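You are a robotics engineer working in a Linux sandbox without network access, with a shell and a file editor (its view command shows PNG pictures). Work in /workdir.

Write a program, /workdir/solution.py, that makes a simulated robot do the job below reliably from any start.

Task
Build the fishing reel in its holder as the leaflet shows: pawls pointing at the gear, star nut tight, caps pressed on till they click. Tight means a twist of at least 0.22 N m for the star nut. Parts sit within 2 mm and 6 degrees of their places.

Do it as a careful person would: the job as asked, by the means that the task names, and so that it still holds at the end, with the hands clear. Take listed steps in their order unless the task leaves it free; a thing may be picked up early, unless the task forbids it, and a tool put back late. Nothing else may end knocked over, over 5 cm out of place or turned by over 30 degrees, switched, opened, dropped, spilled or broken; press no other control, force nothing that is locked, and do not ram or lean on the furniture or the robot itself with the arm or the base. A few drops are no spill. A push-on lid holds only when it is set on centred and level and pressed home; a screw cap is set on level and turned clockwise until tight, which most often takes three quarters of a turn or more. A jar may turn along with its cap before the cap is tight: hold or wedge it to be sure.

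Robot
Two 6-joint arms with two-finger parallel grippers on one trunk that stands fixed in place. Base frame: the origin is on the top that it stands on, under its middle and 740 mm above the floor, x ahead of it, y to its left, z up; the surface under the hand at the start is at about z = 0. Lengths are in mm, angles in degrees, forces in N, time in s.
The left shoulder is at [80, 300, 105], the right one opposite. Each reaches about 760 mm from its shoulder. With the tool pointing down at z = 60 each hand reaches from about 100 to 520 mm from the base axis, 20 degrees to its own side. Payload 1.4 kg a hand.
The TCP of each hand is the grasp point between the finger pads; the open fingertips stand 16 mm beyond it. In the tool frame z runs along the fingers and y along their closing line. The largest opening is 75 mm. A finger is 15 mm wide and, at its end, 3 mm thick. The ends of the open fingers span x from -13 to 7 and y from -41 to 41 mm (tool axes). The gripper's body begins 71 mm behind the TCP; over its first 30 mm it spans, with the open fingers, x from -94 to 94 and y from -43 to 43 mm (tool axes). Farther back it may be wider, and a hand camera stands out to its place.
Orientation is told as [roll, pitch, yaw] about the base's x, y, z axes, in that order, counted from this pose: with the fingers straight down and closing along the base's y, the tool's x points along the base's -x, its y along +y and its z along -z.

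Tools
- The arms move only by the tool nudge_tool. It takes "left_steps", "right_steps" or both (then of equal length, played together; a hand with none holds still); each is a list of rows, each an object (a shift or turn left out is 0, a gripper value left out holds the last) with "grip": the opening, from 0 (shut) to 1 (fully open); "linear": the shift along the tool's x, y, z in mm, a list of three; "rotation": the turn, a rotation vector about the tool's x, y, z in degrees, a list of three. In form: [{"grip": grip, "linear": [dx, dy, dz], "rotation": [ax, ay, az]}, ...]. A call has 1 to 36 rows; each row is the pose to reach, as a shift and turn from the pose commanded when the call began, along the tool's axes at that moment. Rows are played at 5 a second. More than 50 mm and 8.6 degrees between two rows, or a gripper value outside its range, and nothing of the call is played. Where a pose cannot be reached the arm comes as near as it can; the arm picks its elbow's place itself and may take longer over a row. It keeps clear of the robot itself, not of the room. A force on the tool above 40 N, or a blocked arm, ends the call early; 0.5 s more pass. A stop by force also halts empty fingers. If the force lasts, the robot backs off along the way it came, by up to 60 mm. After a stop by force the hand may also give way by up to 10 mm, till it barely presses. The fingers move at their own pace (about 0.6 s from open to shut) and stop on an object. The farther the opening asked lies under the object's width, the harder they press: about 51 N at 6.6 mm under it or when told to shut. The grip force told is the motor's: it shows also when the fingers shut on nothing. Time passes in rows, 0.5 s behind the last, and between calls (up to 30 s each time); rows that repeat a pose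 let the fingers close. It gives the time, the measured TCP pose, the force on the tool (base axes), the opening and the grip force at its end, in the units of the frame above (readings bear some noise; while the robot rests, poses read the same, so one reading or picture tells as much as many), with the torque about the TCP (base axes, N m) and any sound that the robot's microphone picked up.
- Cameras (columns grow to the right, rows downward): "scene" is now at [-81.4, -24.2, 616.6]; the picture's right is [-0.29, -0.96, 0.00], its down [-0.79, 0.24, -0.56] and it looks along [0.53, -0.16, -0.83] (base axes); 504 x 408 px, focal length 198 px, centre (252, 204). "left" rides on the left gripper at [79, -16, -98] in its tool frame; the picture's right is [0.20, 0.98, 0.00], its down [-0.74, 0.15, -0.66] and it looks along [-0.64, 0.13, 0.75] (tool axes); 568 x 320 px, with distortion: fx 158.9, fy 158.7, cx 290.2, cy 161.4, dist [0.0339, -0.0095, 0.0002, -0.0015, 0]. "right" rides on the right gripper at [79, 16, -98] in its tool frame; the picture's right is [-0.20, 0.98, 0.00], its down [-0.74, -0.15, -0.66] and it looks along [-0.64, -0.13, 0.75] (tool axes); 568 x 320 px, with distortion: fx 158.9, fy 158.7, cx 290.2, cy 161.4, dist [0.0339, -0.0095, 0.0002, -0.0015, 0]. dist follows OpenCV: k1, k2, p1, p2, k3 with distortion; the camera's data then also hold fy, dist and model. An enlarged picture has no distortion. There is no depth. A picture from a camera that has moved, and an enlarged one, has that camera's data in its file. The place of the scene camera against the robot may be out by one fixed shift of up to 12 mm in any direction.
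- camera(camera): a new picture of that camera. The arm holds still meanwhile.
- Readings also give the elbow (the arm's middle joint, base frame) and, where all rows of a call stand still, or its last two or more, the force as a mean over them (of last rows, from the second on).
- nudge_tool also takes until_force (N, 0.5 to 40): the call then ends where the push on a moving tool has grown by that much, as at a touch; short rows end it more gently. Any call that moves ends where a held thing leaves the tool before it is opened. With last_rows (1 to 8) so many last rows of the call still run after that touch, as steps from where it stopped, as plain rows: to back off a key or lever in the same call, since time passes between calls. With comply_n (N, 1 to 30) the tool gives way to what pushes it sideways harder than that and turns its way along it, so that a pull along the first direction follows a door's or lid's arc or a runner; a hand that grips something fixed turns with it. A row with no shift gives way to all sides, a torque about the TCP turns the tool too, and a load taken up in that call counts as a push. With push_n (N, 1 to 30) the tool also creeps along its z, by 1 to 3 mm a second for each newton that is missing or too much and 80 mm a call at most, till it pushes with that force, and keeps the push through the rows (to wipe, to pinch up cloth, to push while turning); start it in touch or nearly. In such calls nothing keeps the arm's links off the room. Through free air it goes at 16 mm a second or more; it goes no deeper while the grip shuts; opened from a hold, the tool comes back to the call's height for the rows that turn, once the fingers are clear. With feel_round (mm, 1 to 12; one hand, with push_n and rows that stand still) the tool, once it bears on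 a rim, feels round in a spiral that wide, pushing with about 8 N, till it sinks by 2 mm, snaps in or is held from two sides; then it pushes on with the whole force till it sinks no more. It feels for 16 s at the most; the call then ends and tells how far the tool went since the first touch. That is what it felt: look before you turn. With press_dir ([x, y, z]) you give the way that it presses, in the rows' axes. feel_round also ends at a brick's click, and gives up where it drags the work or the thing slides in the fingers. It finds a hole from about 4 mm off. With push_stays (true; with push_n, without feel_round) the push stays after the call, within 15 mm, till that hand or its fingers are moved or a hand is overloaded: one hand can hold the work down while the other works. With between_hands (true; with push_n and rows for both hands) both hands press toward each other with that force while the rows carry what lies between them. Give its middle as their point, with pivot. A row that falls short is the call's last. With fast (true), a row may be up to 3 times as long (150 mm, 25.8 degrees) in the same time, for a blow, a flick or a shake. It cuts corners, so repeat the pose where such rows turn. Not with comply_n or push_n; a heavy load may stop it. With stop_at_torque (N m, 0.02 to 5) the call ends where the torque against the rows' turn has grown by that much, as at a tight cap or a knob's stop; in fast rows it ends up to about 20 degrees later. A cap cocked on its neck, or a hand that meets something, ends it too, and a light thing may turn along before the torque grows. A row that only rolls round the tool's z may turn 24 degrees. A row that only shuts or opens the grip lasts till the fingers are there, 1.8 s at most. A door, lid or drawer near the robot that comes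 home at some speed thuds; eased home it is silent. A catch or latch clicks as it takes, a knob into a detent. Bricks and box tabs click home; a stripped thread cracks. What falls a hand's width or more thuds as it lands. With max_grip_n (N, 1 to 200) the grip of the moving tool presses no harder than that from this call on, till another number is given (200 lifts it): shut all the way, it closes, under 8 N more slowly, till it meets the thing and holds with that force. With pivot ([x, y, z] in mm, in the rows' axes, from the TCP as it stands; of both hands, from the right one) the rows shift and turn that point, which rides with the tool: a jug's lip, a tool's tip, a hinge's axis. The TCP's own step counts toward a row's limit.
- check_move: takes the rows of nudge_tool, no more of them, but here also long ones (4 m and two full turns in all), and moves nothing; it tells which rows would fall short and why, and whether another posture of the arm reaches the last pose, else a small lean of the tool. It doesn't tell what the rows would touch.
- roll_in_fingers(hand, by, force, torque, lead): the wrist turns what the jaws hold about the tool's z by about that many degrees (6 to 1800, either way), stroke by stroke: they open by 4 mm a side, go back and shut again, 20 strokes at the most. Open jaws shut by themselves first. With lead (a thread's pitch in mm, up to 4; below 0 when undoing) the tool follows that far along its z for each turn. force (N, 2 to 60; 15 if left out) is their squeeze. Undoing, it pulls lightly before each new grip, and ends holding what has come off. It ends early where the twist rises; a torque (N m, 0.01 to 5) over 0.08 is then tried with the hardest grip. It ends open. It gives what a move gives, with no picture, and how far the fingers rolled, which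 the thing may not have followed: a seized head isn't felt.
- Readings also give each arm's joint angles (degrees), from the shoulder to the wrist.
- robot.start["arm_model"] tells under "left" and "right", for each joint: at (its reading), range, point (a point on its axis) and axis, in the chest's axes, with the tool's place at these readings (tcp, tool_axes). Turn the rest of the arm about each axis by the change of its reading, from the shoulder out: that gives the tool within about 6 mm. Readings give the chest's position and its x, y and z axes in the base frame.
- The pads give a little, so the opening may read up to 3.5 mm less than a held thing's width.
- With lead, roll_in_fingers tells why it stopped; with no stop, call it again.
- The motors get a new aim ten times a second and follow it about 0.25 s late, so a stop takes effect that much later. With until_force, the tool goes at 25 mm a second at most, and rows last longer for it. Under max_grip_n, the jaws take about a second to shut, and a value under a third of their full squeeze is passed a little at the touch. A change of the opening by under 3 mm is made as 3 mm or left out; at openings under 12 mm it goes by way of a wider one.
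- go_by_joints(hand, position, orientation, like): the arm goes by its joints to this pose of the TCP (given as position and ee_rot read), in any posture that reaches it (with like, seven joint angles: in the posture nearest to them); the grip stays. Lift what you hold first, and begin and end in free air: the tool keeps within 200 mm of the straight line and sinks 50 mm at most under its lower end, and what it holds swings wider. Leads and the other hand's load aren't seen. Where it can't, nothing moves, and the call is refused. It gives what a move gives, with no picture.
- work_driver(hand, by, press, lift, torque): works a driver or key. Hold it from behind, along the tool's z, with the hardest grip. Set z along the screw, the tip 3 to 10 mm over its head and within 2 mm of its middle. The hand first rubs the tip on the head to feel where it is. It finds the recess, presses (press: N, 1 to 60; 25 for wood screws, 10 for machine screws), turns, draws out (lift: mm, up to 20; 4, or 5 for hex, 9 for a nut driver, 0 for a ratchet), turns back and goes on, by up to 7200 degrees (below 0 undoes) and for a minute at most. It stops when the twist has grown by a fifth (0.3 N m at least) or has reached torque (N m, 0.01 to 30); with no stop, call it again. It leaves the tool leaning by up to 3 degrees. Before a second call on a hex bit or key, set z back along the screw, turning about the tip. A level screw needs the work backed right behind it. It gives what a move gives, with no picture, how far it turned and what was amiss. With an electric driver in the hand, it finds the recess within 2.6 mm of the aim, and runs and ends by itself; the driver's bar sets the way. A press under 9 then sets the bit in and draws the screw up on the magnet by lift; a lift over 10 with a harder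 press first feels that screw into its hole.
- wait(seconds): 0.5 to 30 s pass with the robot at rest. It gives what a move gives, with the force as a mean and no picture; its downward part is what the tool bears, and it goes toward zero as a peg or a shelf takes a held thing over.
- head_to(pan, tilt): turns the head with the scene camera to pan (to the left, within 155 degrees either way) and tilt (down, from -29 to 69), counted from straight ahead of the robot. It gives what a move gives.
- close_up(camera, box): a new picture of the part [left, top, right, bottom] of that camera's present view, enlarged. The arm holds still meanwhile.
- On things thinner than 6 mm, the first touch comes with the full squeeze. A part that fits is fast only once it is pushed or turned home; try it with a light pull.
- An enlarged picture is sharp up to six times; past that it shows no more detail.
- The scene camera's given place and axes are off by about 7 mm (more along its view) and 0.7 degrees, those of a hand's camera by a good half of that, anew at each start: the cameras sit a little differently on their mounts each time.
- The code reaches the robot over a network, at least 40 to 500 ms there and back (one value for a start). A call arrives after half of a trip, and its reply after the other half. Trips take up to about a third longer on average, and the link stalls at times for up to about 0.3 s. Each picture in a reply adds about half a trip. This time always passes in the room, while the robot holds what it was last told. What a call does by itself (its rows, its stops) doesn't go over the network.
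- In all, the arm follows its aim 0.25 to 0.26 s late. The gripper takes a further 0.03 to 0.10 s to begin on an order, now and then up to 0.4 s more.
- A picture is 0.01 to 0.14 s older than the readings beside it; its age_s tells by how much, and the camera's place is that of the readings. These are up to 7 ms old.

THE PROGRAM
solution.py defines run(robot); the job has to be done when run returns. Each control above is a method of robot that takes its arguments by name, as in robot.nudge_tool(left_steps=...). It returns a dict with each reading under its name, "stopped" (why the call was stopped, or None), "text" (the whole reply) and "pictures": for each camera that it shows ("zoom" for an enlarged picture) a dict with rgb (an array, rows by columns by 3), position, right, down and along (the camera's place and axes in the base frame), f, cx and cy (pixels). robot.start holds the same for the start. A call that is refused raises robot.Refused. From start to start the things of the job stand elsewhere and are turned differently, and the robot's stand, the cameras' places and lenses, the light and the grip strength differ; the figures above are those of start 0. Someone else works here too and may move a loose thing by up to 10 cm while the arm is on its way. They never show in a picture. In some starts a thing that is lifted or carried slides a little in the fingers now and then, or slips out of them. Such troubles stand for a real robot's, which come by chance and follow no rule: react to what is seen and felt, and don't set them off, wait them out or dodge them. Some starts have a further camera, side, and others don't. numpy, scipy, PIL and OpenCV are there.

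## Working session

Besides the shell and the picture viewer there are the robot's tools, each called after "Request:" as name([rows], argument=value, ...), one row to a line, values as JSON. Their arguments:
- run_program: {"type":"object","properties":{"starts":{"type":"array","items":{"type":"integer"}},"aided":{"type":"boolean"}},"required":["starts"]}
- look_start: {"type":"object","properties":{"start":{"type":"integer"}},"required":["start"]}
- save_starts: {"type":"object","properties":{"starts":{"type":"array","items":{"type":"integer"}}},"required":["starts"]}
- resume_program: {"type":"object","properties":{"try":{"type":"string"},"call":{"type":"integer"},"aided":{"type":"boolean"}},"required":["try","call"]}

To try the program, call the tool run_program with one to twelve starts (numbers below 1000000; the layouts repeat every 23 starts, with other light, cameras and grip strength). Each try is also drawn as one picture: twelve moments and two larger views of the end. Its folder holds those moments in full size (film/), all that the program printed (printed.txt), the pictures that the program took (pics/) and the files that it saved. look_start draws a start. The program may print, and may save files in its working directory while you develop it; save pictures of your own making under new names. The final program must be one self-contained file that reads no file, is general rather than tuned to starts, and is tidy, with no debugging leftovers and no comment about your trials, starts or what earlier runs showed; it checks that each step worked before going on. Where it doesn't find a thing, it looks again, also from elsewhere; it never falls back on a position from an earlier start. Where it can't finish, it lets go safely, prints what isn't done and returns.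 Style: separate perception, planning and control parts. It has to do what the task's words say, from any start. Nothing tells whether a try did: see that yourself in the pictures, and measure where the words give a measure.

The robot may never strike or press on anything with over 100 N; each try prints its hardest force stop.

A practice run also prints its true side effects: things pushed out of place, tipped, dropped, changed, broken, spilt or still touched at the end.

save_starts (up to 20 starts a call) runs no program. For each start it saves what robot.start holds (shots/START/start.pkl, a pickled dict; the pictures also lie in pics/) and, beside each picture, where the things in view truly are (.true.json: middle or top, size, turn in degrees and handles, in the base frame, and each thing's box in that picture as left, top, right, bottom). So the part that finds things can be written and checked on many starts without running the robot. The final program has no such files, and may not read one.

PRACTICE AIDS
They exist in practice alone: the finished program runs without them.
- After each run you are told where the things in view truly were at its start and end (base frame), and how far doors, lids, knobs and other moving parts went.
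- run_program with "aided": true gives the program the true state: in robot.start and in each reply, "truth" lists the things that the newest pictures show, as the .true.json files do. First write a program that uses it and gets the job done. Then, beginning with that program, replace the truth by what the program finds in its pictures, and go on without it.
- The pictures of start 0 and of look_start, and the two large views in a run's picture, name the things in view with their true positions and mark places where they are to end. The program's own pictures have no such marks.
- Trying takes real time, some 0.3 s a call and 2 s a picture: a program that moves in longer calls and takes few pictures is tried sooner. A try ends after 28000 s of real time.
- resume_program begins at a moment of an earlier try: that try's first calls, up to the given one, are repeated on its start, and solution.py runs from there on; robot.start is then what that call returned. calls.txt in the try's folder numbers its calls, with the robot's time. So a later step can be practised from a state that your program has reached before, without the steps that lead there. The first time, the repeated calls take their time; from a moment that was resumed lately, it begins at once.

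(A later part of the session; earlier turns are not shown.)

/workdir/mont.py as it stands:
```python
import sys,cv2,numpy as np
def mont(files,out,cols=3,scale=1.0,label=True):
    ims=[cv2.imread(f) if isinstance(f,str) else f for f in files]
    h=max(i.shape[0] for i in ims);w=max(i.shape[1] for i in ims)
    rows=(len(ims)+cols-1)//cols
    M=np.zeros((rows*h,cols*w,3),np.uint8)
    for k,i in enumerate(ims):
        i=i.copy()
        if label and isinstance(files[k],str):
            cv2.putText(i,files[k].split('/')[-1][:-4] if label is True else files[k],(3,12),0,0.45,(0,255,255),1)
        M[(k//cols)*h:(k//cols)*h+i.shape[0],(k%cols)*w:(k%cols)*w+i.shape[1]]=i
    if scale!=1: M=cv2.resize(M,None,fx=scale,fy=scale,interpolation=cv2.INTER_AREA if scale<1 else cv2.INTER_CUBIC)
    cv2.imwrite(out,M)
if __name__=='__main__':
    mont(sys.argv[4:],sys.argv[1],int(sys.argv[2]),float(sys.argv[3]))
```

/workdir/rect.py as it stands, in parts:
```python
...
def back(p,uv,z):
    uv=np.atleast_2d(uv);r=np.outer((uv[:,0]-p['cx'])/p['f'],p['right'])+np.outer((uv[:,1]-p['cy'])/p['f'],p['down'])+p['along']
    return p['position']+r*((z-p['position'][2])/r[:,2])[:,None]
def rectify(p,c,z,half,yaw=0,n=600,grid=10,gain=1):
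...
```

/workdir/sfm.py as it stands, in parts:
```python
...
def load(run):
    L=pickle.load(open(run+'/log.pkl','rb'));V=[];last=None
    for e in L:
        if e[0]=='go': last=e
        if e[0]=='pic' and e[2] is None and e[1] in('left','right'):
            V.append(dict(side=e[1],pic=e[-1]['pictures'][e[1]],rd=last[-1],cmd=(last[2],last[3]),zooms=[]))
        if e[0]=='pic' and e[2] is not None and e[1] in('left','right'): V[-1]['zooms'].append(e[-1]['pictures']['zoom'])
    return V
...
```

View /workdir/v/a.png

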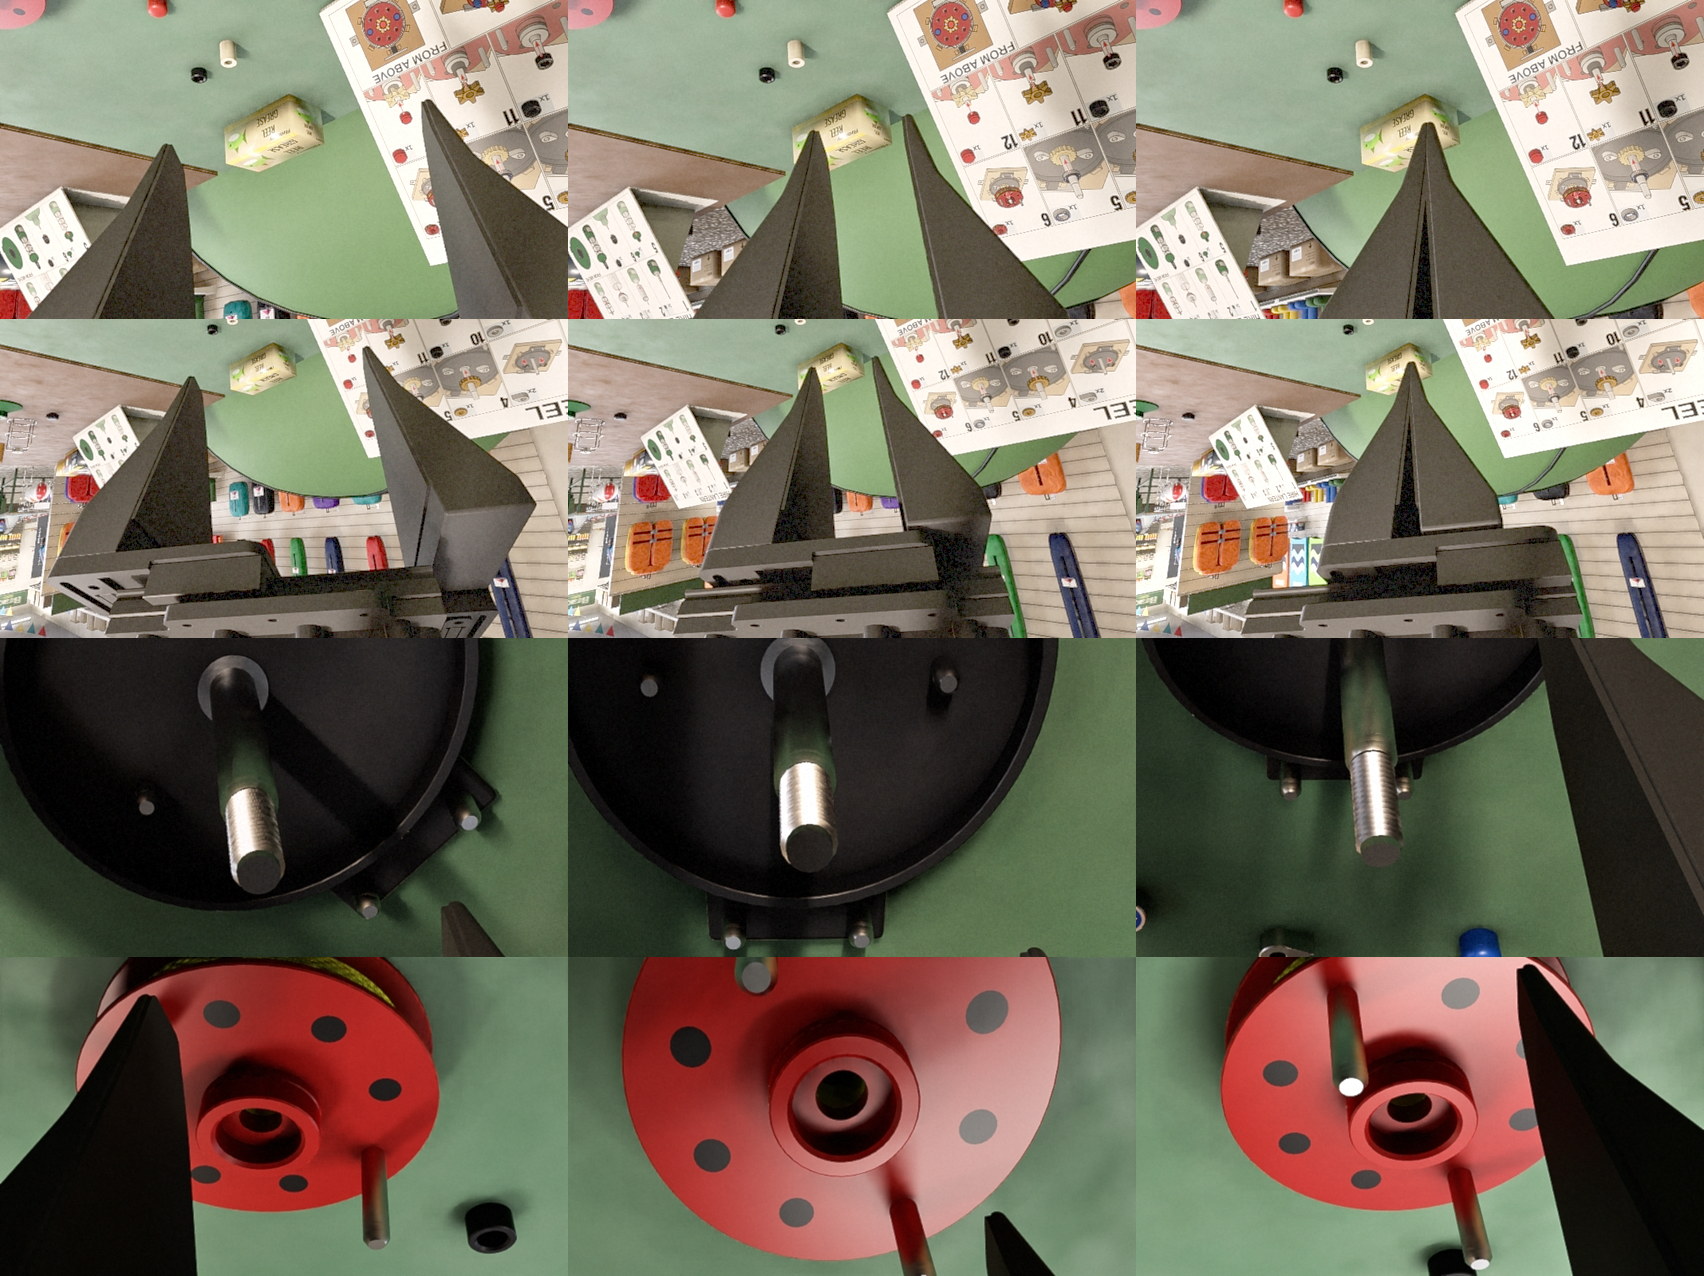

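```bash
cd /workdir; mkdir -p src; cat > src/00_head.py <<'EOF'
"""Builds the fishing reel in its holder, in the order that the leaflet shows.

Parts of this file: geometry, the shapes of the things, perception, planning, control, and the job.
Lengths are in mm and angles in degrees.
"""
import itertools
import math

import cv2
import numpy as np
from scipy import ndimage
from scipy.optimize import linear_sum_assignment

EOF
cat > src/10_geometry.py <<'EOF'

# ======================================================================================================
# Geometry
# ======================================================================================================

UP = np.array([0.0, 0.0, 1.0])
TOOL_DOWN = np.diag([-1.0, 1.0, -1.0])


def norm(v):
    return float(np.linalg.norm(v))


def unit(v):
    v = np.asarray(v, float)
    return v / np.maximum(np.linalg.norm(v, axis=-1, keepdims=True), 1e-12)


def wrap(angle, period=360.0):
    return (angle + period / 2) % period - period / 2


def bearing_of(v):
    return math.degrees(math.atan2(v[1], v[0]))


def heading(angle):
    return np.array([math.cos(math.radians(angle)), math.sin(math.radians(angle)), 0.0])


def flat(v):
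    return np.array([v[0], v[1], 0.0])


def rotation(vector):
    return cv2.Rodrigues(np.radians(np.asarray(vector, float)))[0]


def rotation_vector(matrix):
    axis = np.array([matrix[2, 1] - matrix[1, 2], matrix[0, 2] - matrix[2, 0], matrix[1, 0] - matrix[0, 1]]) / 2
    sine, cosine = norm(axis), (np.trace(matrix) - 1) / 2
    if sine < 1e-4 and cosine < 0:
        return np.degrees(cv2.Rodrigues(matrix)[0].ravel())
    return unit(axis) * math.degrees(math.atan2(sine, cosine))


def rot_x(a):
    c, s = math.cos(math.radians(a)), math.sin(math.radians(a))
    return np.array([[1, 0, 0], [0, c, -s], [0, s, c]])


def rot_y(a):
    c, s = math.cos(math.radians(a)), math.sin(math.radians(a))
    return np.array([[c, 0, s], [0, 1, 0], [-s, 0, c]])


def rot_z(a):
    c, s = math.cos(math.radians(a)), math.sin(math.radians(a))
    return np.array([[c, -s, 0], [s, c, 0], [0, 0, 1]])


def angle_between(a, b):
    return math.degrees(math.atan2(norm(np.cross(a, b)), float(np.dot(a, b))))


def turn_onto(a, b):
    """The shortest turn that takes the direction a to the direction b."""
    return rotation(unit(np.cross(a, b)) * angle_between(a, b))


class Pose:
    """A place and an orientation; also the map from its own frame to the frame that it is told in."""

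    def __init__(self, p=(0, 0, 0), R=None):
        self.p = np.array(p, float)
        self.R = np.eye(3) if R is None else np.array(R, float)

    @staticmethod
    def upright(x, y, z=0.0, yaw=0.0):
        return Pose((x, y, z), rot_z(yaw))

    def __matmul__(self, other):
        return Pose(self.p + self.R @ other.p, self.R @ other.R)

    def __call__(self, points):
        return np.asarray(points, float) @ self.R.T + self.p

    def inverse(self):
        return Pose(-self.R.T @ self.p, self.R.T)

    def shifted(self, by):
        return Pose(self.p + by, self.R)

    def raised(self, by):
        return Pose(self.p + by * UP, self.R)

    def turned(self, R, about=None):
        about = self.p if about is None else about
        return Pose(about + R @ (self.p - about), R @ self.R)

    def toward(self, other, share):
        turn = rotation_vector(other.R @ self.R.T)
        return Pose(self.p + share * (other.p - self.p), rotation(share * turn) @ self.R)

    def turn_to(self, other):
        return norm(rotation_vector(other.R @ self.R.T))

    @property
    def axis(self):
        return self.R[:, 2]

    @property
    def tilt(self):
        return angle_between(self.axis, UP)

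    @property
    def yaw(self):
        return bearing_of(turn_onto(self.axis, UP) @ self.R[:, 0])

    def levelled(self):
        return Pose(self.p, rot_z(self.yaw))

EOF
cat > src/20_solids.py <<'EOF'

# ======================================================================================================
# Solids: what the things look like
# ======================================================================================================

FAR = 1e9


def span_in_slab(start, step, low, high):
    """Along rays, the stretch over which one coordinate lies between two values."""
    step = np.where(np.abs(step) < 1e-9, 1e-9, step)
    a, b = (low - start) / step, (high - start) / step
    return np.minimum(a, b), np.maximum(a, b)


def span_in_circle(start, step, radius):
    """Along rays, the stretch that lies within an upright cylinder about the origin."""
    a = np.maximum((step ** 2).sum(1), 1e-12)
    b = (start * step).sum(1)
    root = b * b - a * ((start ** 2).sum(1) - radius ** 2)
    half = np.sqrt(np.maximum(root, 0))
    return np.where(root > 0, (-b - half) / a, FAR), np.where(root > 0, (-b + half) / a, FAR)


class Lathe:
    """A turned solid: a stack of sections (z0, z1, r0, r1, bore0, bore1), and printed rings (r, z)."""

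    def __init__(self, sections, at=(0, 0), rings=(), weight=1.0, smooth=()):
        self.sections = [tuple(s) + (0, 0) * (len(s) == 4) for s in sections]
        self.at = np.array([at[0], at[1], 0.0])
        self.weight = weight
        corners = [(r, z) for z0, z1, r0, r1, b0, b1 in self.sections
                   for r, z in ((r0, z0), (r1, z1), (b0, z0), (b1, z1)) if r > 0 and z not in smooth]
        self.rings = list(dict.fromkeys(corners + list(rings)))

    def edges(self, eye, spacing, counts):
        points, tangents = [], []
        for radius, z in self.rings:
            n = counts.of(2 * math.pi * radius / spacing, 10)
            a = (np.arange(n) + 0.5) * 2 * math.pi / n
            points.append(np.stack([radius * np.cos(a), radius * np.sin(a), np.full(n, z)], 1))
            tangents.append(np.stack([-np.sin(a), np.cos(a), np.zeros(n)], 1))
        eye = eye - self.at
        far, toward = max(math.hypot(eye[0], eye[1]), 1e-6), math.atan2(eye[1], eye[0])
        for z0, z1, r0, r1, _, _ in self.sections:
            cosine = (r0 + (r1 - r0) / (z1 - z0) * (eye[2] - z0)) / far
            n = counts.of((z1 - z0) / spacing, 0)
            if counts.of(abs(cosine) < 1, 0) and n:
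                share = (np.arange(n) + 0.5)[:, None] / n
                for sign in (-1, 1):
                    a = toward + sign * math.acos(np.clip(cosine, -1, 1))
                    low = np.array([r0 * math.cos(a), r0 * math.sin(a), z0])
                    high = np.array([r1 * math.cos(a), r1 * math.sin(a), z1])
                    points.append(low + share * (high - low))
                    tangents.append(np.tile(unit(high - low), (n, 1)))
        return np.concatenate(points) + self.at, np.concatenate(tangents)

    def hides(self, points, rays):
        points = points - self.at
        hidden = np.zeros(len(points), bool)
        for z0, z1, r0, r1, b0, b1 in self.sections:
            a, b = span_in_slab(points[:, 2], rays[:, 2], z0, z1)
            c, d = span_in_circle(points[:, :2], rays[:, :2], min(r0, r1) - 0.03)
            enter, leave = np.maximum(np.maximum(a, c), 0), np.minimum(b, d)
            inside = np.maximum(leave - enter, 0)
            if max(b0, b1) > 0:
                e, f = span_in_circle(points[:, :2], rays[:, :2], max(b0, b1) + 0.03)
                inside -= np.maximum(np.minimum(leave, f) - np.maximum(enter, e), 0)
            hidden |= inside > 0.1
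        return hidden

    def pieces(self):
        """Convex pieces, each as its corner points."""
        a = np.arange(24) * math.pi / 12
        return [np.concatenate([np.stack([r * np.cos(a), r * np.sin(a), np.full(24, z)], 1)
                                for r, z in ((r0, z0), (r1, z1))]) + self.at
                for z0, z1, r0, r1, _, _ in self.sections]


class Block:
    """A convex solid between two polygons with the same number of corners."""

    def __init__(self, bottom, top, weight=1.0, show="top sides bottom"):
        self.bottom, self.top = np.array(bottom, float), np.array(top, float)
        self.weight = weight
        ahead = np.roll(np.arange(len(self.top)), -1)
        lines = {"top": zip(self.top, self.top[ahead]), "sides": zip(self.bottom, self.top),
                 "bottom": zip(self.bottom, self.bottom[ahead])}
        self.lines = [line for name in show.split() for line in lines[name]]
        normals = np.cross(self.bottom[ahead] - self.bottom + self.top[ahead] - self.top, self.top - self.bottom)
        anchors = np.concatenate([self.bottom, [self.bottom[0], self.top[0]]])
        caps = [np.cross(face, face[ahead]).sum(0) for face in (self.bottom, self.top)]
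        normals = unit(np.concatenate([normals, caps]))
        middle = (self.bottom.mean(0) + self.top.mean(0)) / 2
        self.normals = normals * np.sign(((anchors - middle) * normals).sum(1))[:, None]
        self.limits = (anchors * self.normals).sum(1) - 0.03

    @staticmethod
    def prism(polygon, z0, z1, **options):
        return Block([(x, y, z0) for x, y in polygon], [(x, y, z1) for x, y in polygon], **options)

    @staticmethod
    def box(x0, x1, y0, y1, z0, z1, **options):
        return Block.prism([(x0, y0), (x1, y0), (x1, y1), (x0, y1)], z0, z1, **options)

    def edges(self, eye, spacing, counts):
        return line_samples(self.lines, spacing, counts)

    def hides(self, points, rays):
        slope = rays @ self.normals.T
        slope = np.where(np.abs(slope) < 1e-9, 1e-9, slope)
        reach = (self.limits - points @ self.normals.T) / slope
        enter = np.maximum(np.where(slope < 0, reach, -FAR).max(1), 0)
        return np.where(slope > 0, reach, FAR).min(1) - enter > 0.1

    def pieces(self):
        return [np.concatenate([self.bottom, self.top])]


class Lines:
    """Edges that belong to no solid of their own."""

    def __init__(self, path, closed=False, weight=1.0):
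        path = np.array(path, float)
        self.lines = list(zip(path, np.roll(path, -1, 0)))[:None if closed else -1]
        self.weight = weight

    def edges(self, eye, spacing, counts):
        return line_samples(self.lines, spacing, counts)

    def hides(self, points, rays):
        return np.zeros(len(points), bool)

    def pieces(self):
        return []


def line_samples(lines, spacing, counts):
    points, tangents = [np.zeros((0, 3))], [np.zeros((0, 3))]
    for a, b in lines:
        n = counts.of(norm(b - a) / spacing, 1)
        points.append(a + (np.arange(n) + 0.5)[:, None] / n * (b - a))
        tangents.append(np.tile(unit(b - a), (n, 1)))
    return np.concatenate(points), np.concatenate(tangents)


class Counts:
    def of(self, wanted, least):
        return max(int(round(wanted)), least)


class Shape:
    """Solids in one frame. The origin is under the thing, on its main axis, and z points up."""

    def __init__(self, solids):
        self.solids = list(solids)
        self.pieces = [piece for solid in self.solids for piece in solid.pieces()]
        corners = np.concatenate(self.pieces) if self.pieces else self.edges(UP, 5)[0]
        self.corners = corners
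        self.radius = float(np.hypot(corners[:, 0], corners[:, 1]).max())
        self.height = float(corners[:, 2].max())

    def edges(self, eye, spacing, counts=Counts()):
        """Points on the edges, the edges' directions there, and how much each point counts."""
        found = [(solid.edges(eye, spacing, counts), solid.weight) for solid in self.solids if solid.weight]
        return (np.concatenate([e[0] for e, _ in found]), np.concatenate([e[1] for e, _ in found]),
                np.concatenate([np.full(len(e[0]), w) for e, w in found]))

    def hides(self, points, eye):
        rays = unit(eye - points)
        hidden = np.zeros(len(points), bool)
        for solid in self.solids:
            hidden |= solid.hides(points, rays)
        return hidden

EOF
cat > src/30_vision.py <<'EOF'

# ======================================================================================================
# Perception: pictures, and fitting shapes to the edges in them
# ======================================================================================================

EDGE_BINS = 8


class View:
    """An enlarged picture with its camera. The camera's pose may be told in any frame."""

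    def __init__(self, picture, pose=None):
        self.rgb = picture["rgb"]
        self.f, self.centre = float(picture["f"]), np.array([picture["cx"], picture["cy"]], float) - 0.5
        self.pose = camera_pose(picture) if pose is None else pose
        self.size = np.array(self.rgb.shape[1::-1])
        self.blockers = []
        self._tones = self._edge_maps = None

    def project(self, points):
        local = (np.asarray(points, float) - self.pose.p) @ self.pose.R
        return self.f * local[..., :2] / np.maximum(local[..., 2:], 1.0) + self.centre

    def rays(self, pixels):
        plane = (np.asarray(pixels, float) - self.centre) / self.f
        return unit(np.concatenate([plane, np.ones(plane.shape[:-1] + (1,))], -1)) @ self.pose.R.T

    def on_plane(self, pixels, z):
        rays = self.rays(pixels)
        return self.pose.p + rays * (z - self.pose.p[2]) / np.minimum(rays[..., 2:], -1e-3)

    def scale(self, point):
        """Pixels to the millimetre at a point."""
        return self.f / max(float((point - self.pose.p) @ self.pose.R[:, 2]), 1.0)

    def contains(self, pixels, margin=0):
        return np.all((pixels >= margin) & (pixels <= self.size - 1 - margin), -1)

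    @property
    def tones(self):
        """The picture with its dark tones spread, so that edges count alike in light and shade."""
        if self._tones is None:
            self._tones = cv2.GaussianBlur(np.sqrt(self.rgb.astype(np.float32) + 12) * 16, (0, 0), 0.7)
        return self._tones

    @property
    def grain(self):
        step = self.tones[::3, 2::3] - self.tones[::3, :-2:3]
        return float(np.median(np.linalg.norm(step, axis=2))) / 2

    @property
    def edge_maps(self):
        """For each edge direction, how clearly an edge of that direction runs through each pixel."""
        if self._edge_maps is None:
            smooth = cv2.GaussianBlur(self.tones, (0, 0), 0.8)
            gx, gy = (cv2.Sobel(smooth, cv2.CV_32F, dx, 1 - dx, scale=0.125) for dx in (1, 0))
            xx, xy, yy = (gx * gx).sum(2), (gx * gy).sum(2), (gy * gy).sum(2)
            strength = (xx + yy) / (xx + yy + (2.5 + self.grain) ** 2)
            across = 0.5 * np.arctan2(2 * xy, xx - yy)
            self._edge_maps = [(strength * np.cos(across - k * math.pi / EDGE_BINS) ** 8).astype(np.float32)
                               for k in range(EDGE_BINS)]
        return self._edge_maps

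    def outline(self, shape, pose, spacing=5.0, others=()):
        """The edges of a shape that this view shows: points, pixels, normals in the picture, weights."""
        scale = self.scale(pose.p + pose.axis * shape.height / 2)
        eye = pose.inverse()(self.pose.p)
        points, tangents, weights = shape.edges(eye, spacing / scale)
        placed = pose(points)
        keep = np.flatnonzero(self.contains(self.project(placed), 3))
        keep = keep[~shape.hides(points[keep], eye)]
        for other, other_pose in list(others) + self.blockers:
            back = other_pose.inverse()
            keep = keep[~other.hides(back(placed[keep]), back(self.pose.p))]
        placed = placed[keep]
        pixels = self.project(placed)
        along = (self.project(placed + 0.05 * tangents[keep] @ pose.R.T) - pixels) / (0.05 * scale)
        seen_length = np.minimum(np.linalg.norm(along, axis=1), 1.0)
        return placed, pixels, unit(along)[:, ::-1] * [1, -1], weights[keep] * seen_length

    def edge_peaks(self, pixels, normals, reach, count=4):
        """Along each normal, where the clearest edges lie and how clear they are (0 to 1)."""
        steps = np.arange(-reach - 2, reach + 2.01, 0.5)
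        line = pixels[:, None] + steps[:, None] * normals[:, None]
        sideways = normals[:, None, ::-1] * [1, -1]
        profiles = [cv2.remap(self.tones, (line + k * sideways).astype(np.float32), None, cv2.INTER_LINEAR,
                              borderMode=cv2.BORDER_REPLICATE) for k in (-2, -1, 0, 1, 2)]
        profile = np.mean(profiles, 0)
        slope = np.linalg.norm(profile[:, 4:] - profile[:, :-4], axis=2) / 2
        crosswise = np.linalg.norm(profiles[4] - profiles[0], axis=2)[:, 3:-3] / 4
        before, here, after = slope[:, :-2], slope[:, 1:-1], slope[:, 2:]
        floor = 1.5 + 0.8 * self.grain
        clear = here ** 2 / (here ** 2 + floor ** 2 + (2 * crosswise) ** 2) * here / (here + 0.5 * floor)
        clear = np.where((here > before) & (here >= after), clear, 0)
        place = steps[3:-3] + 0.25 * (before - after) / np.minimum(before - 2 * here + after, -1e-6)
        best = np.argsort(-clear, 1)[:, :count]
        clear = np.take_along_axis(clear, best, 1)
        return np.where(clear > 0, np.take_along_axis(place, best, 1), 0), clear


def camera_pose(picture):
    u, _, v = np.linalg.svd(np.array([picture["right"], picture["down"], picture["along"]], float).T)
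    return Pose(picture["position"], u @ v)


def match_edges(offsets, clear, moved, width):
    """For each outline point the edge that suits it best: how far off it is, and how well it suits."""
    miss = offsets - moved[:, None]
    suits = clear * np.exp(-0.5 * (miss / width) ** 2)
    best = suits.argmax(1)[:, None]
    return np.take_along_axis(miss, best, 1)[:, 0], np.take_along_axis(suits, best, 1)[:, 0]


class Doubt:
    """How far a pose may be off what is expected: shifts and turns along the given axes, about a point."""

    def __init__(self, shift, turn, axes=None, about=(0, 0, 0)):
        spread = np.concatenate([np.broadcast_to(shift, 3), np.broadcast_to(turn, 3)]).astype(float)
        frame = np.kron(np.eye(2), np.eye(3) if axes is None else axes)
        self.information = frame @ np.diag(1 / spread ** 2) @ frame.T
        self.about = np.array(about, float)


class Fit:
    def __init__(self, pose, score, count, information=None):
        self.pose, self.score, self.count, self.information = pose, score, count, information


def refine(views, shape, pose, expected, doubt, others=(), widths=(3.0, 1.6, 1.0), spacing=5.0):
    """Moves a pose till the shape's outline lies on the edges in the views."""
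    score, total, information = 0.0, 0.0, doubt.information
    for width in widths:
        pivot = pose(doubt.about)
        rows, offsets, clear, weights = [], [], [], []
        for view in views:
            points, pixels, normals, weight = view.outline(shape, pose, spacing, others)
            if len(points) < 4:
                continue
            shift = np.stack([((view.project(points + 0.01 * e) - pixels) * normals).sum(1) / 0.01
                              for e in np.eye(3)], 1)
            rows.append(np.hstack([shift, np.radians(np.cross(points - pivot, shift))]))
            found = view.edge_peaks(pixels, normals, math.ceil(2.5 * width + 1))
            offsets.append(found[0])
            clear.append(found[1])
            weights.append(weight)
        if not rows:
            return Fit(pose, 0.0, 0.0, doubt.information)
        rows, offsets, clear, weights = map(np.concatenate, (rows, offsets, clear, weights))
        off = np.concatenate([pivot - expected(doubt.about), rotation_vector(pose.R @ expected.R.T)])
        trust = min(1.0, 25.0 / weights.sum()) / (0.5 * width) ** 2
        step = np.zeros(6)
        for _ in range(8):
            miss, suits = match_edges(offsets, clear, rows @ step, width)
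            weighted = rows.T * (weights * suits * trust)
            information = weighted @ rows + doubt.information
            step += np.linalg.solve(information, weighted @ miss - doubt.information @ (off + step))
        total = float(weights.sum())
        score = float(weights @ match_edges(offsets, clear, rows @ step, width)[1]) / total
        pose = pose.turned(rotation(step[3:]), pivot).shifted(step[:3])
    return Fit(pose, score, total, information)


def slide_search(view, shape, poses, reach, others=(), keep=3, slack=2.0, in_plane=True):
    """Slides each pose's outline over the picture, by up to reach mm, and returns the best places."""
    scale = view.scale(poses[0].p)
    stride = max(1, int(slack))
    span = int(reach * scale / stride) + 1
    pad = span * stride
    maps = [cv2.copyMakeBorder(cv2.GaussianBlur(m, (0, 0), slack * 0.6), pad, pad, pad, pad,
                               cv2.BORDER_CONSTANT, value=0.05) for m in view.edge_maps]
    spacing = max(4.0, shape.radius * scale / 10)
    found = []
    for pose in poses:
        _, pixels, normals, weights = view.outline(shape, pose, spacing, others)
        if len(pixels) < 6:
            continue
        bins = np.round(np.arctan2(normals[:, 1], normals[:, 0]) / math.pi * EDGE_BINS).astype(int) % EDGE_BINS
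        votes = np.zeros((2 * span + 1, 2 * span + 1), np.float32)
        for (u, v), k, weight in zip(np.round(pixels).astype(int), bins, weights):
            votes += np.float32(weight) * maps[k][v:v + 2 * pad + 1:stride, u:u + 2 * pad + 1:stride]
        votes /= weights.sum()
        tops = np.argwhere(votes == cv2.dilate(votes, np.ones((5, 5), np.uint8)))
        middle = pose.p + pose.axis * shape.height / 2
        for row, column in sorted(tops, key=lambda t: -votes[t[0], t[1]])[:keep]:
            ray = view.rays(view.project(middle) + (np.array([column, row]) - span) * stride)
            depth = (middle[2] - view.pose.p[2]) / min(ray[2], -1e-3) if in_plane else norm(middle - view.pose.p)
            found.append((float(votes[row, column]), pose.shifted(view.pose.p + depth * ray - middle)))
    found.sort(key=lambda item: -item[0])
    return [pose for _, pose in found[:keep]]

EOF
cat > src/25_parts.py <<'EOF'

DIM = dict(
    hx=78, hy0=-80, hy1=94, hz=18, ba=35, br0=60.6, br1=69, bw=8, bz1=26, bz2=32, brc=65, sx0=8.6, sx1=17, sy0=67, sy1=77, sxc=13, sz1=26,sz2=32,
    pr=60, pri=56, pz=12, pf=4, cr=9, cz=5, sr=6, sz=75, tr=5, tz=97, tr2=4, ppx=35, ppr=3, ppz=16, ppr2=2.3, gpx=18, gpy=-68, gpr=3.5, gpz=18, gpr2=2.5,
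    lx=25, ly=-75, lz=5, fx=33, fy0=83, fy1=87, fz=14, stx=8, stz=10,
    Sr=54, Sz0=3, Sz1=17, Sz2=20, Shr=17, Shz=33, Sb=12.6, Sbz=25, Sbr=6.6, Spx=42, Spr=3.6, Spz=57, Spr2=2.8, Sdr=40, Sdd=4.5,
    gx=25, gy=7, gz0=34, gz=41, gr=7, grz=16, gr2=4, glx=18,
)

def rounded(sections): return sections

def shapes(d):
    class D: pass
    D.__dict__
    d = type('D', (), d)
    S = {}
    blocks = []
    for a in (d.ba, 180 - d.ba, 180 + d.ba, -d.ba):
        R = rot_z(a)
        def ring(r0, z): return [R @ [r, w, z] for r, w in ((r0, -d.bw), (d.br1, -d.bw), (d.br1, d.bw), (r0, d.bw))]
        blocks += [Block(ring(d.br0, d.hz), ring(d.br0, d.bz1), show='sides bottom'), Block(ring(d.br0, d.bz1), ring(d.brc, d.bz2), show='top sides')]
    for s in (-1, 1):
        def ring(x0, z): return [(s * x, y, z) for x, y in ((x0, d.sy0), (d.sx1, d.sy0), (d.sx1, d.sy1), (x0, d.sy1))]
        blocks += [Block(ring(d.sx0, d.hz), ring(d.sx0, d.sz1), show='sides bottom'), Block(ring(d.sx0, d.sz1), ring(d.sxc, d.sz2), show='top sides')]
    S['holder'] = Shape([Block.box(-d.hx, d.hx, d.hy0, d.hy1, 0, d.hz)] + blocks)
    S['plate'] = Shape([
        Lathe([(0, d.pf, d.pr, d.pr), (d.pf, d.pz, d.pr, d.pr, d.pri, d.pri)], smooth=(d.pf,), rings=[(d.pri, d.pf)]),
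        Lathe([(d.pf, d.cz, d.cr, d.cr), (d.cz, d.sz, d.sr, d.sr), (d.sz, d.sz + 1, d.sr, d.tr), (d.sz + 1, d.tz, d.tr, d.tr), (d.tz, 98, d.tr, d.tr2)], weight=2)]
        + [Lathe([(d.pf, d.ppz - 1, d.ppr, d.ppr), (d.ppz - 1, d.ppz, d.ppr, d.ppr2)], at=(s * d.ppx, 0), weight=2) for s in (-1, 1)]
        + [Lathe([(d.lz, d.gpz - 1, d.gpr, d.gpr), (d.gpz - 1, d.gpz, d.gpr, d.gpr2)], at=(s * d.gpx, d.gpy), weight=2) for s in (-1, 1)]
        + [Block.box(-d.lx, d.lx, d.ly, -53, 0, d.lz), Block.box(-d.stx, d.stx, 58, d.fy0, 0, d.stz), Block.box(-d.fx, d.fx, d.fy0, d.fy1, 0, d.fz)])
    S['spool'] = Shape([
        Lathe([(0, d.Sz0, d.Sr, d.Sr), (d.Sz0, d.Sz1, 44, 44), (d.Sz1, d.Sz2, d.Sr, d.Sr, d.Sbr, d.Sbr), (d.Sz2, d.Sbz, d.Shr, d.Shr, d.Sbr, d.Sbr), (d.Sbz, d.Shz, d.Shr, d.Shr, d.Sb, d.Sb)])]
        + [Lathe([(d.Sz2, d.Spz - 1, d.Spr, d.Spr), (d.Spz - 1, d.Spz, d.Spr, d.Spr2)], at=(s * d.Spx, 0), weight=2) for s in (-1, 1)]
        + [Lathe([], at=d.Sdr * heading(a)[:2], rings=[(d.Sdd, d.Sz2)]) for a in (45, 90, 135, -45, -90, -135)])
    S['guard'] = Shape([Block.box(-d.gx, d.gx, -d.gy, d.gy, d.gz0, d.gz)] + [Lathe([(0, d.grz, d.gr, d.gr), (d.grz, d.gz0, d.gr2, d.gr2)], at=(s * d.glx, 0)) for s in (-1, 1)])
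    return S
EOF
cat > lab.py <<'EOF'
import glob,pickle,sys,time,json,os
for _f in sorted(glob.glob('/workdir/src/*.py')):
    if _f.split('/')[-1][:2]<os.environ.get('UPTO','99'): exec(compile(open(_f).read(),_f,'exec'))
from mont import mont
np.set_printoptions(precision=2,suppress=True,linewidth=160)
def draw(view,shape,pose,others=(),gain=1.0,up=1,im=None,col=(0,255,255),spacing=5):
    if im is None:
        im=(255*(view.rgb[:,:,::-1]/255.)**(1/gain)).astype('u1').copy()
        if up!=1: im=cv2.resize(im,None,fx=up,fy=up,interpolation=cv2.INTER_CUBIC)
    for u,v in view.outline(shape,pose,spacing,others)[1]:
        cv2.circle(im,(int(((u+.5)*up-.5)*16),int(((v+.5)*up-.5)*16)),8,col,-1,cv2.LINE_AA,4)
    return im
def tagged(run):
    L=pickle.load(open(run+'/log.pkl','rb'));out=[]
    for e in L:
        if e[0]=='go': rd=e[-1];side=e[1]
        if e[0]=='tag': out.append(dict(name=e[1],P=e[2],rd=rd,side=side,pics=[],run=run))
        if e[0]=='pic' and e[2] is not None and out: out[-1]['pics'].append(e[-1]['pictures']['zoom'])
    return out
EOF
cat > t1.py <<'EOF'
from lab import *
S=shapes(DIM)
init={'runs/009_start0':dict(holder=(397,-209,-45),plate=(188,-72,140),guard=(391,-70,149)),'runs/009_start20':dict(holder=(385,-180,0),plate=(224,-54,-40),spool=(278,-343,136))}
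out=[];ims={}
for run in init:
    for t in tagged(run):
        n=t['name']
        if n=='fingers': continue
        x,y,a=init[run][n];V=[View(p) for p in t['pics']]
        t0=time.time()
        yaws=range(-6,7,3) if not (n=='holder' and a==0) else range(0,360,4)
        c=slide_search(V[0],S[n],[Pose.upright(x,y,z,a+k) for k in yaws for z in ((-6,0,6) if len(yaws)<9 else (0,))],40 if len(yaws)>9 else 25,slack=3)
        f=max((refine(V,S[n],p,p,Doubt(10,4),widths=(6,4,3,2,1.5)) for p in c),key=lambda f:f.score)
        if n=='holder' and a==0: init[run][n]=(f.pose.p[0],f.pose.p[1],f.pose.yaw)
        print(run[-2:],n,f.pose.p,rotation_vector(turn_onto(UP,f.pose.axis)),round(f.pose.yaw,1),round(f.score,2),round(time.time()-t0,1))
        t['pose']=f.pose;t['score']=f.score;out.append(t);ims.setdefault(n,[]).append(draw(V[0],S[n],f.pose,gain=1.5))
pickle.dump(out,open('v/fits.pkl','wb'))
mont(ims['holder'][0:6:2]+ims['plate'][0:6:2]+ims['spool'][0:6:2]+ims['guard'][0:6:2],'v/a.png',3)
EOF
python3 t1.py
```

```text
t0 holder [ 394.   -216.05   -2.21] [-1.8   3.06  0.  ] -45.8 0.63 0.2
t0 holder [ 394.8  -215.61   -2.78] [-1.76  2.05  0.  ] -45.5 0.61 0.2
t0 holder [ 395.23 -214.97   -0.73] [-0.23  1.99  0.  ] -45.5 0.67 0.3
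t0 holder [ 393.92 -214.85   -2.23] [-0.85  2.12  0.  ] -45.4 0.62 0.3
t0 holder [ 397.04 -213.69    0.07] [-1.39  2.3   0.  ] -46.0 0.68 0.2
t0 holder [ 395.15 -216.52   -3.75] [-0.34  1.44  0.  ] -45.6 0.66 0.2
t0 holder [ 396.93 -213.34   -0.68] [-0.77  2.37  0.  ] -45.2 0.64 0.2
t0 holder [ 395.85 -214.96   -2.97] [-0.25  1.69  0.  ] -45.5 0.64 0.3
t0 holder [ 395.5  -214.2     0.37] [-1.8   1.05  0.  ] -45.3 0.67 0.2
t0 holder [ 397.42 -215.14    1.07] [-1.41  1.8   0.  ] -45.6 0.63 0.2Traceback (most recent call last):
  File "/workdir/t1.py", line 12, in <module>
    c=slide_search(V[0],S[n],[Pose.upright(x,y,z,a+k) for k in yaws for z in ((-6,0,6) if len(yaws)<9 else (0,))],40 if len(yaws)>9 else 25,slack=3)
  File "/workdir/src/30_vision.py", line 174, in slide_search
    _, pixels, normals, weights = view.outline(shape, pose, spacing, others)
                                  ~~~~~~~~~~~~^^^^^^^^^^^^^^^^^^^^^^^^^^^^^^
  File "/workdir/src/30_vision.py", line 68, in outline
    points, tangents, weights = shape.edges(eye, spacing / scale)
                                ~~~~~~~~~~~^^^^^^^^^^^^^^^^^^^^^^
  File "/workdir/src/20_solids.py", line 165, in edges
    found = [(solid.edges(eye, spacing, counts), solid.weight) for solid in self.solids if solid.weight]
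              ~~~~~~~~~~~^^^^^^^^^^^^^^^^^^^^^^
  File "/workdir/src/20_solids.py", line 48, in edges
    if counts.of(abs(cosine) < 1, 0) and n:
       ~~~~~~~~~^^^^^^^^^^^^^^^^^^^^
  File "/workdir/src/20_solids.py", line 149, in of
    return max(int(round(wanted)), least)
                   ~~~~~^^^^^^^^
TypeError: type numpy.bool doesn't define __round__ method
```

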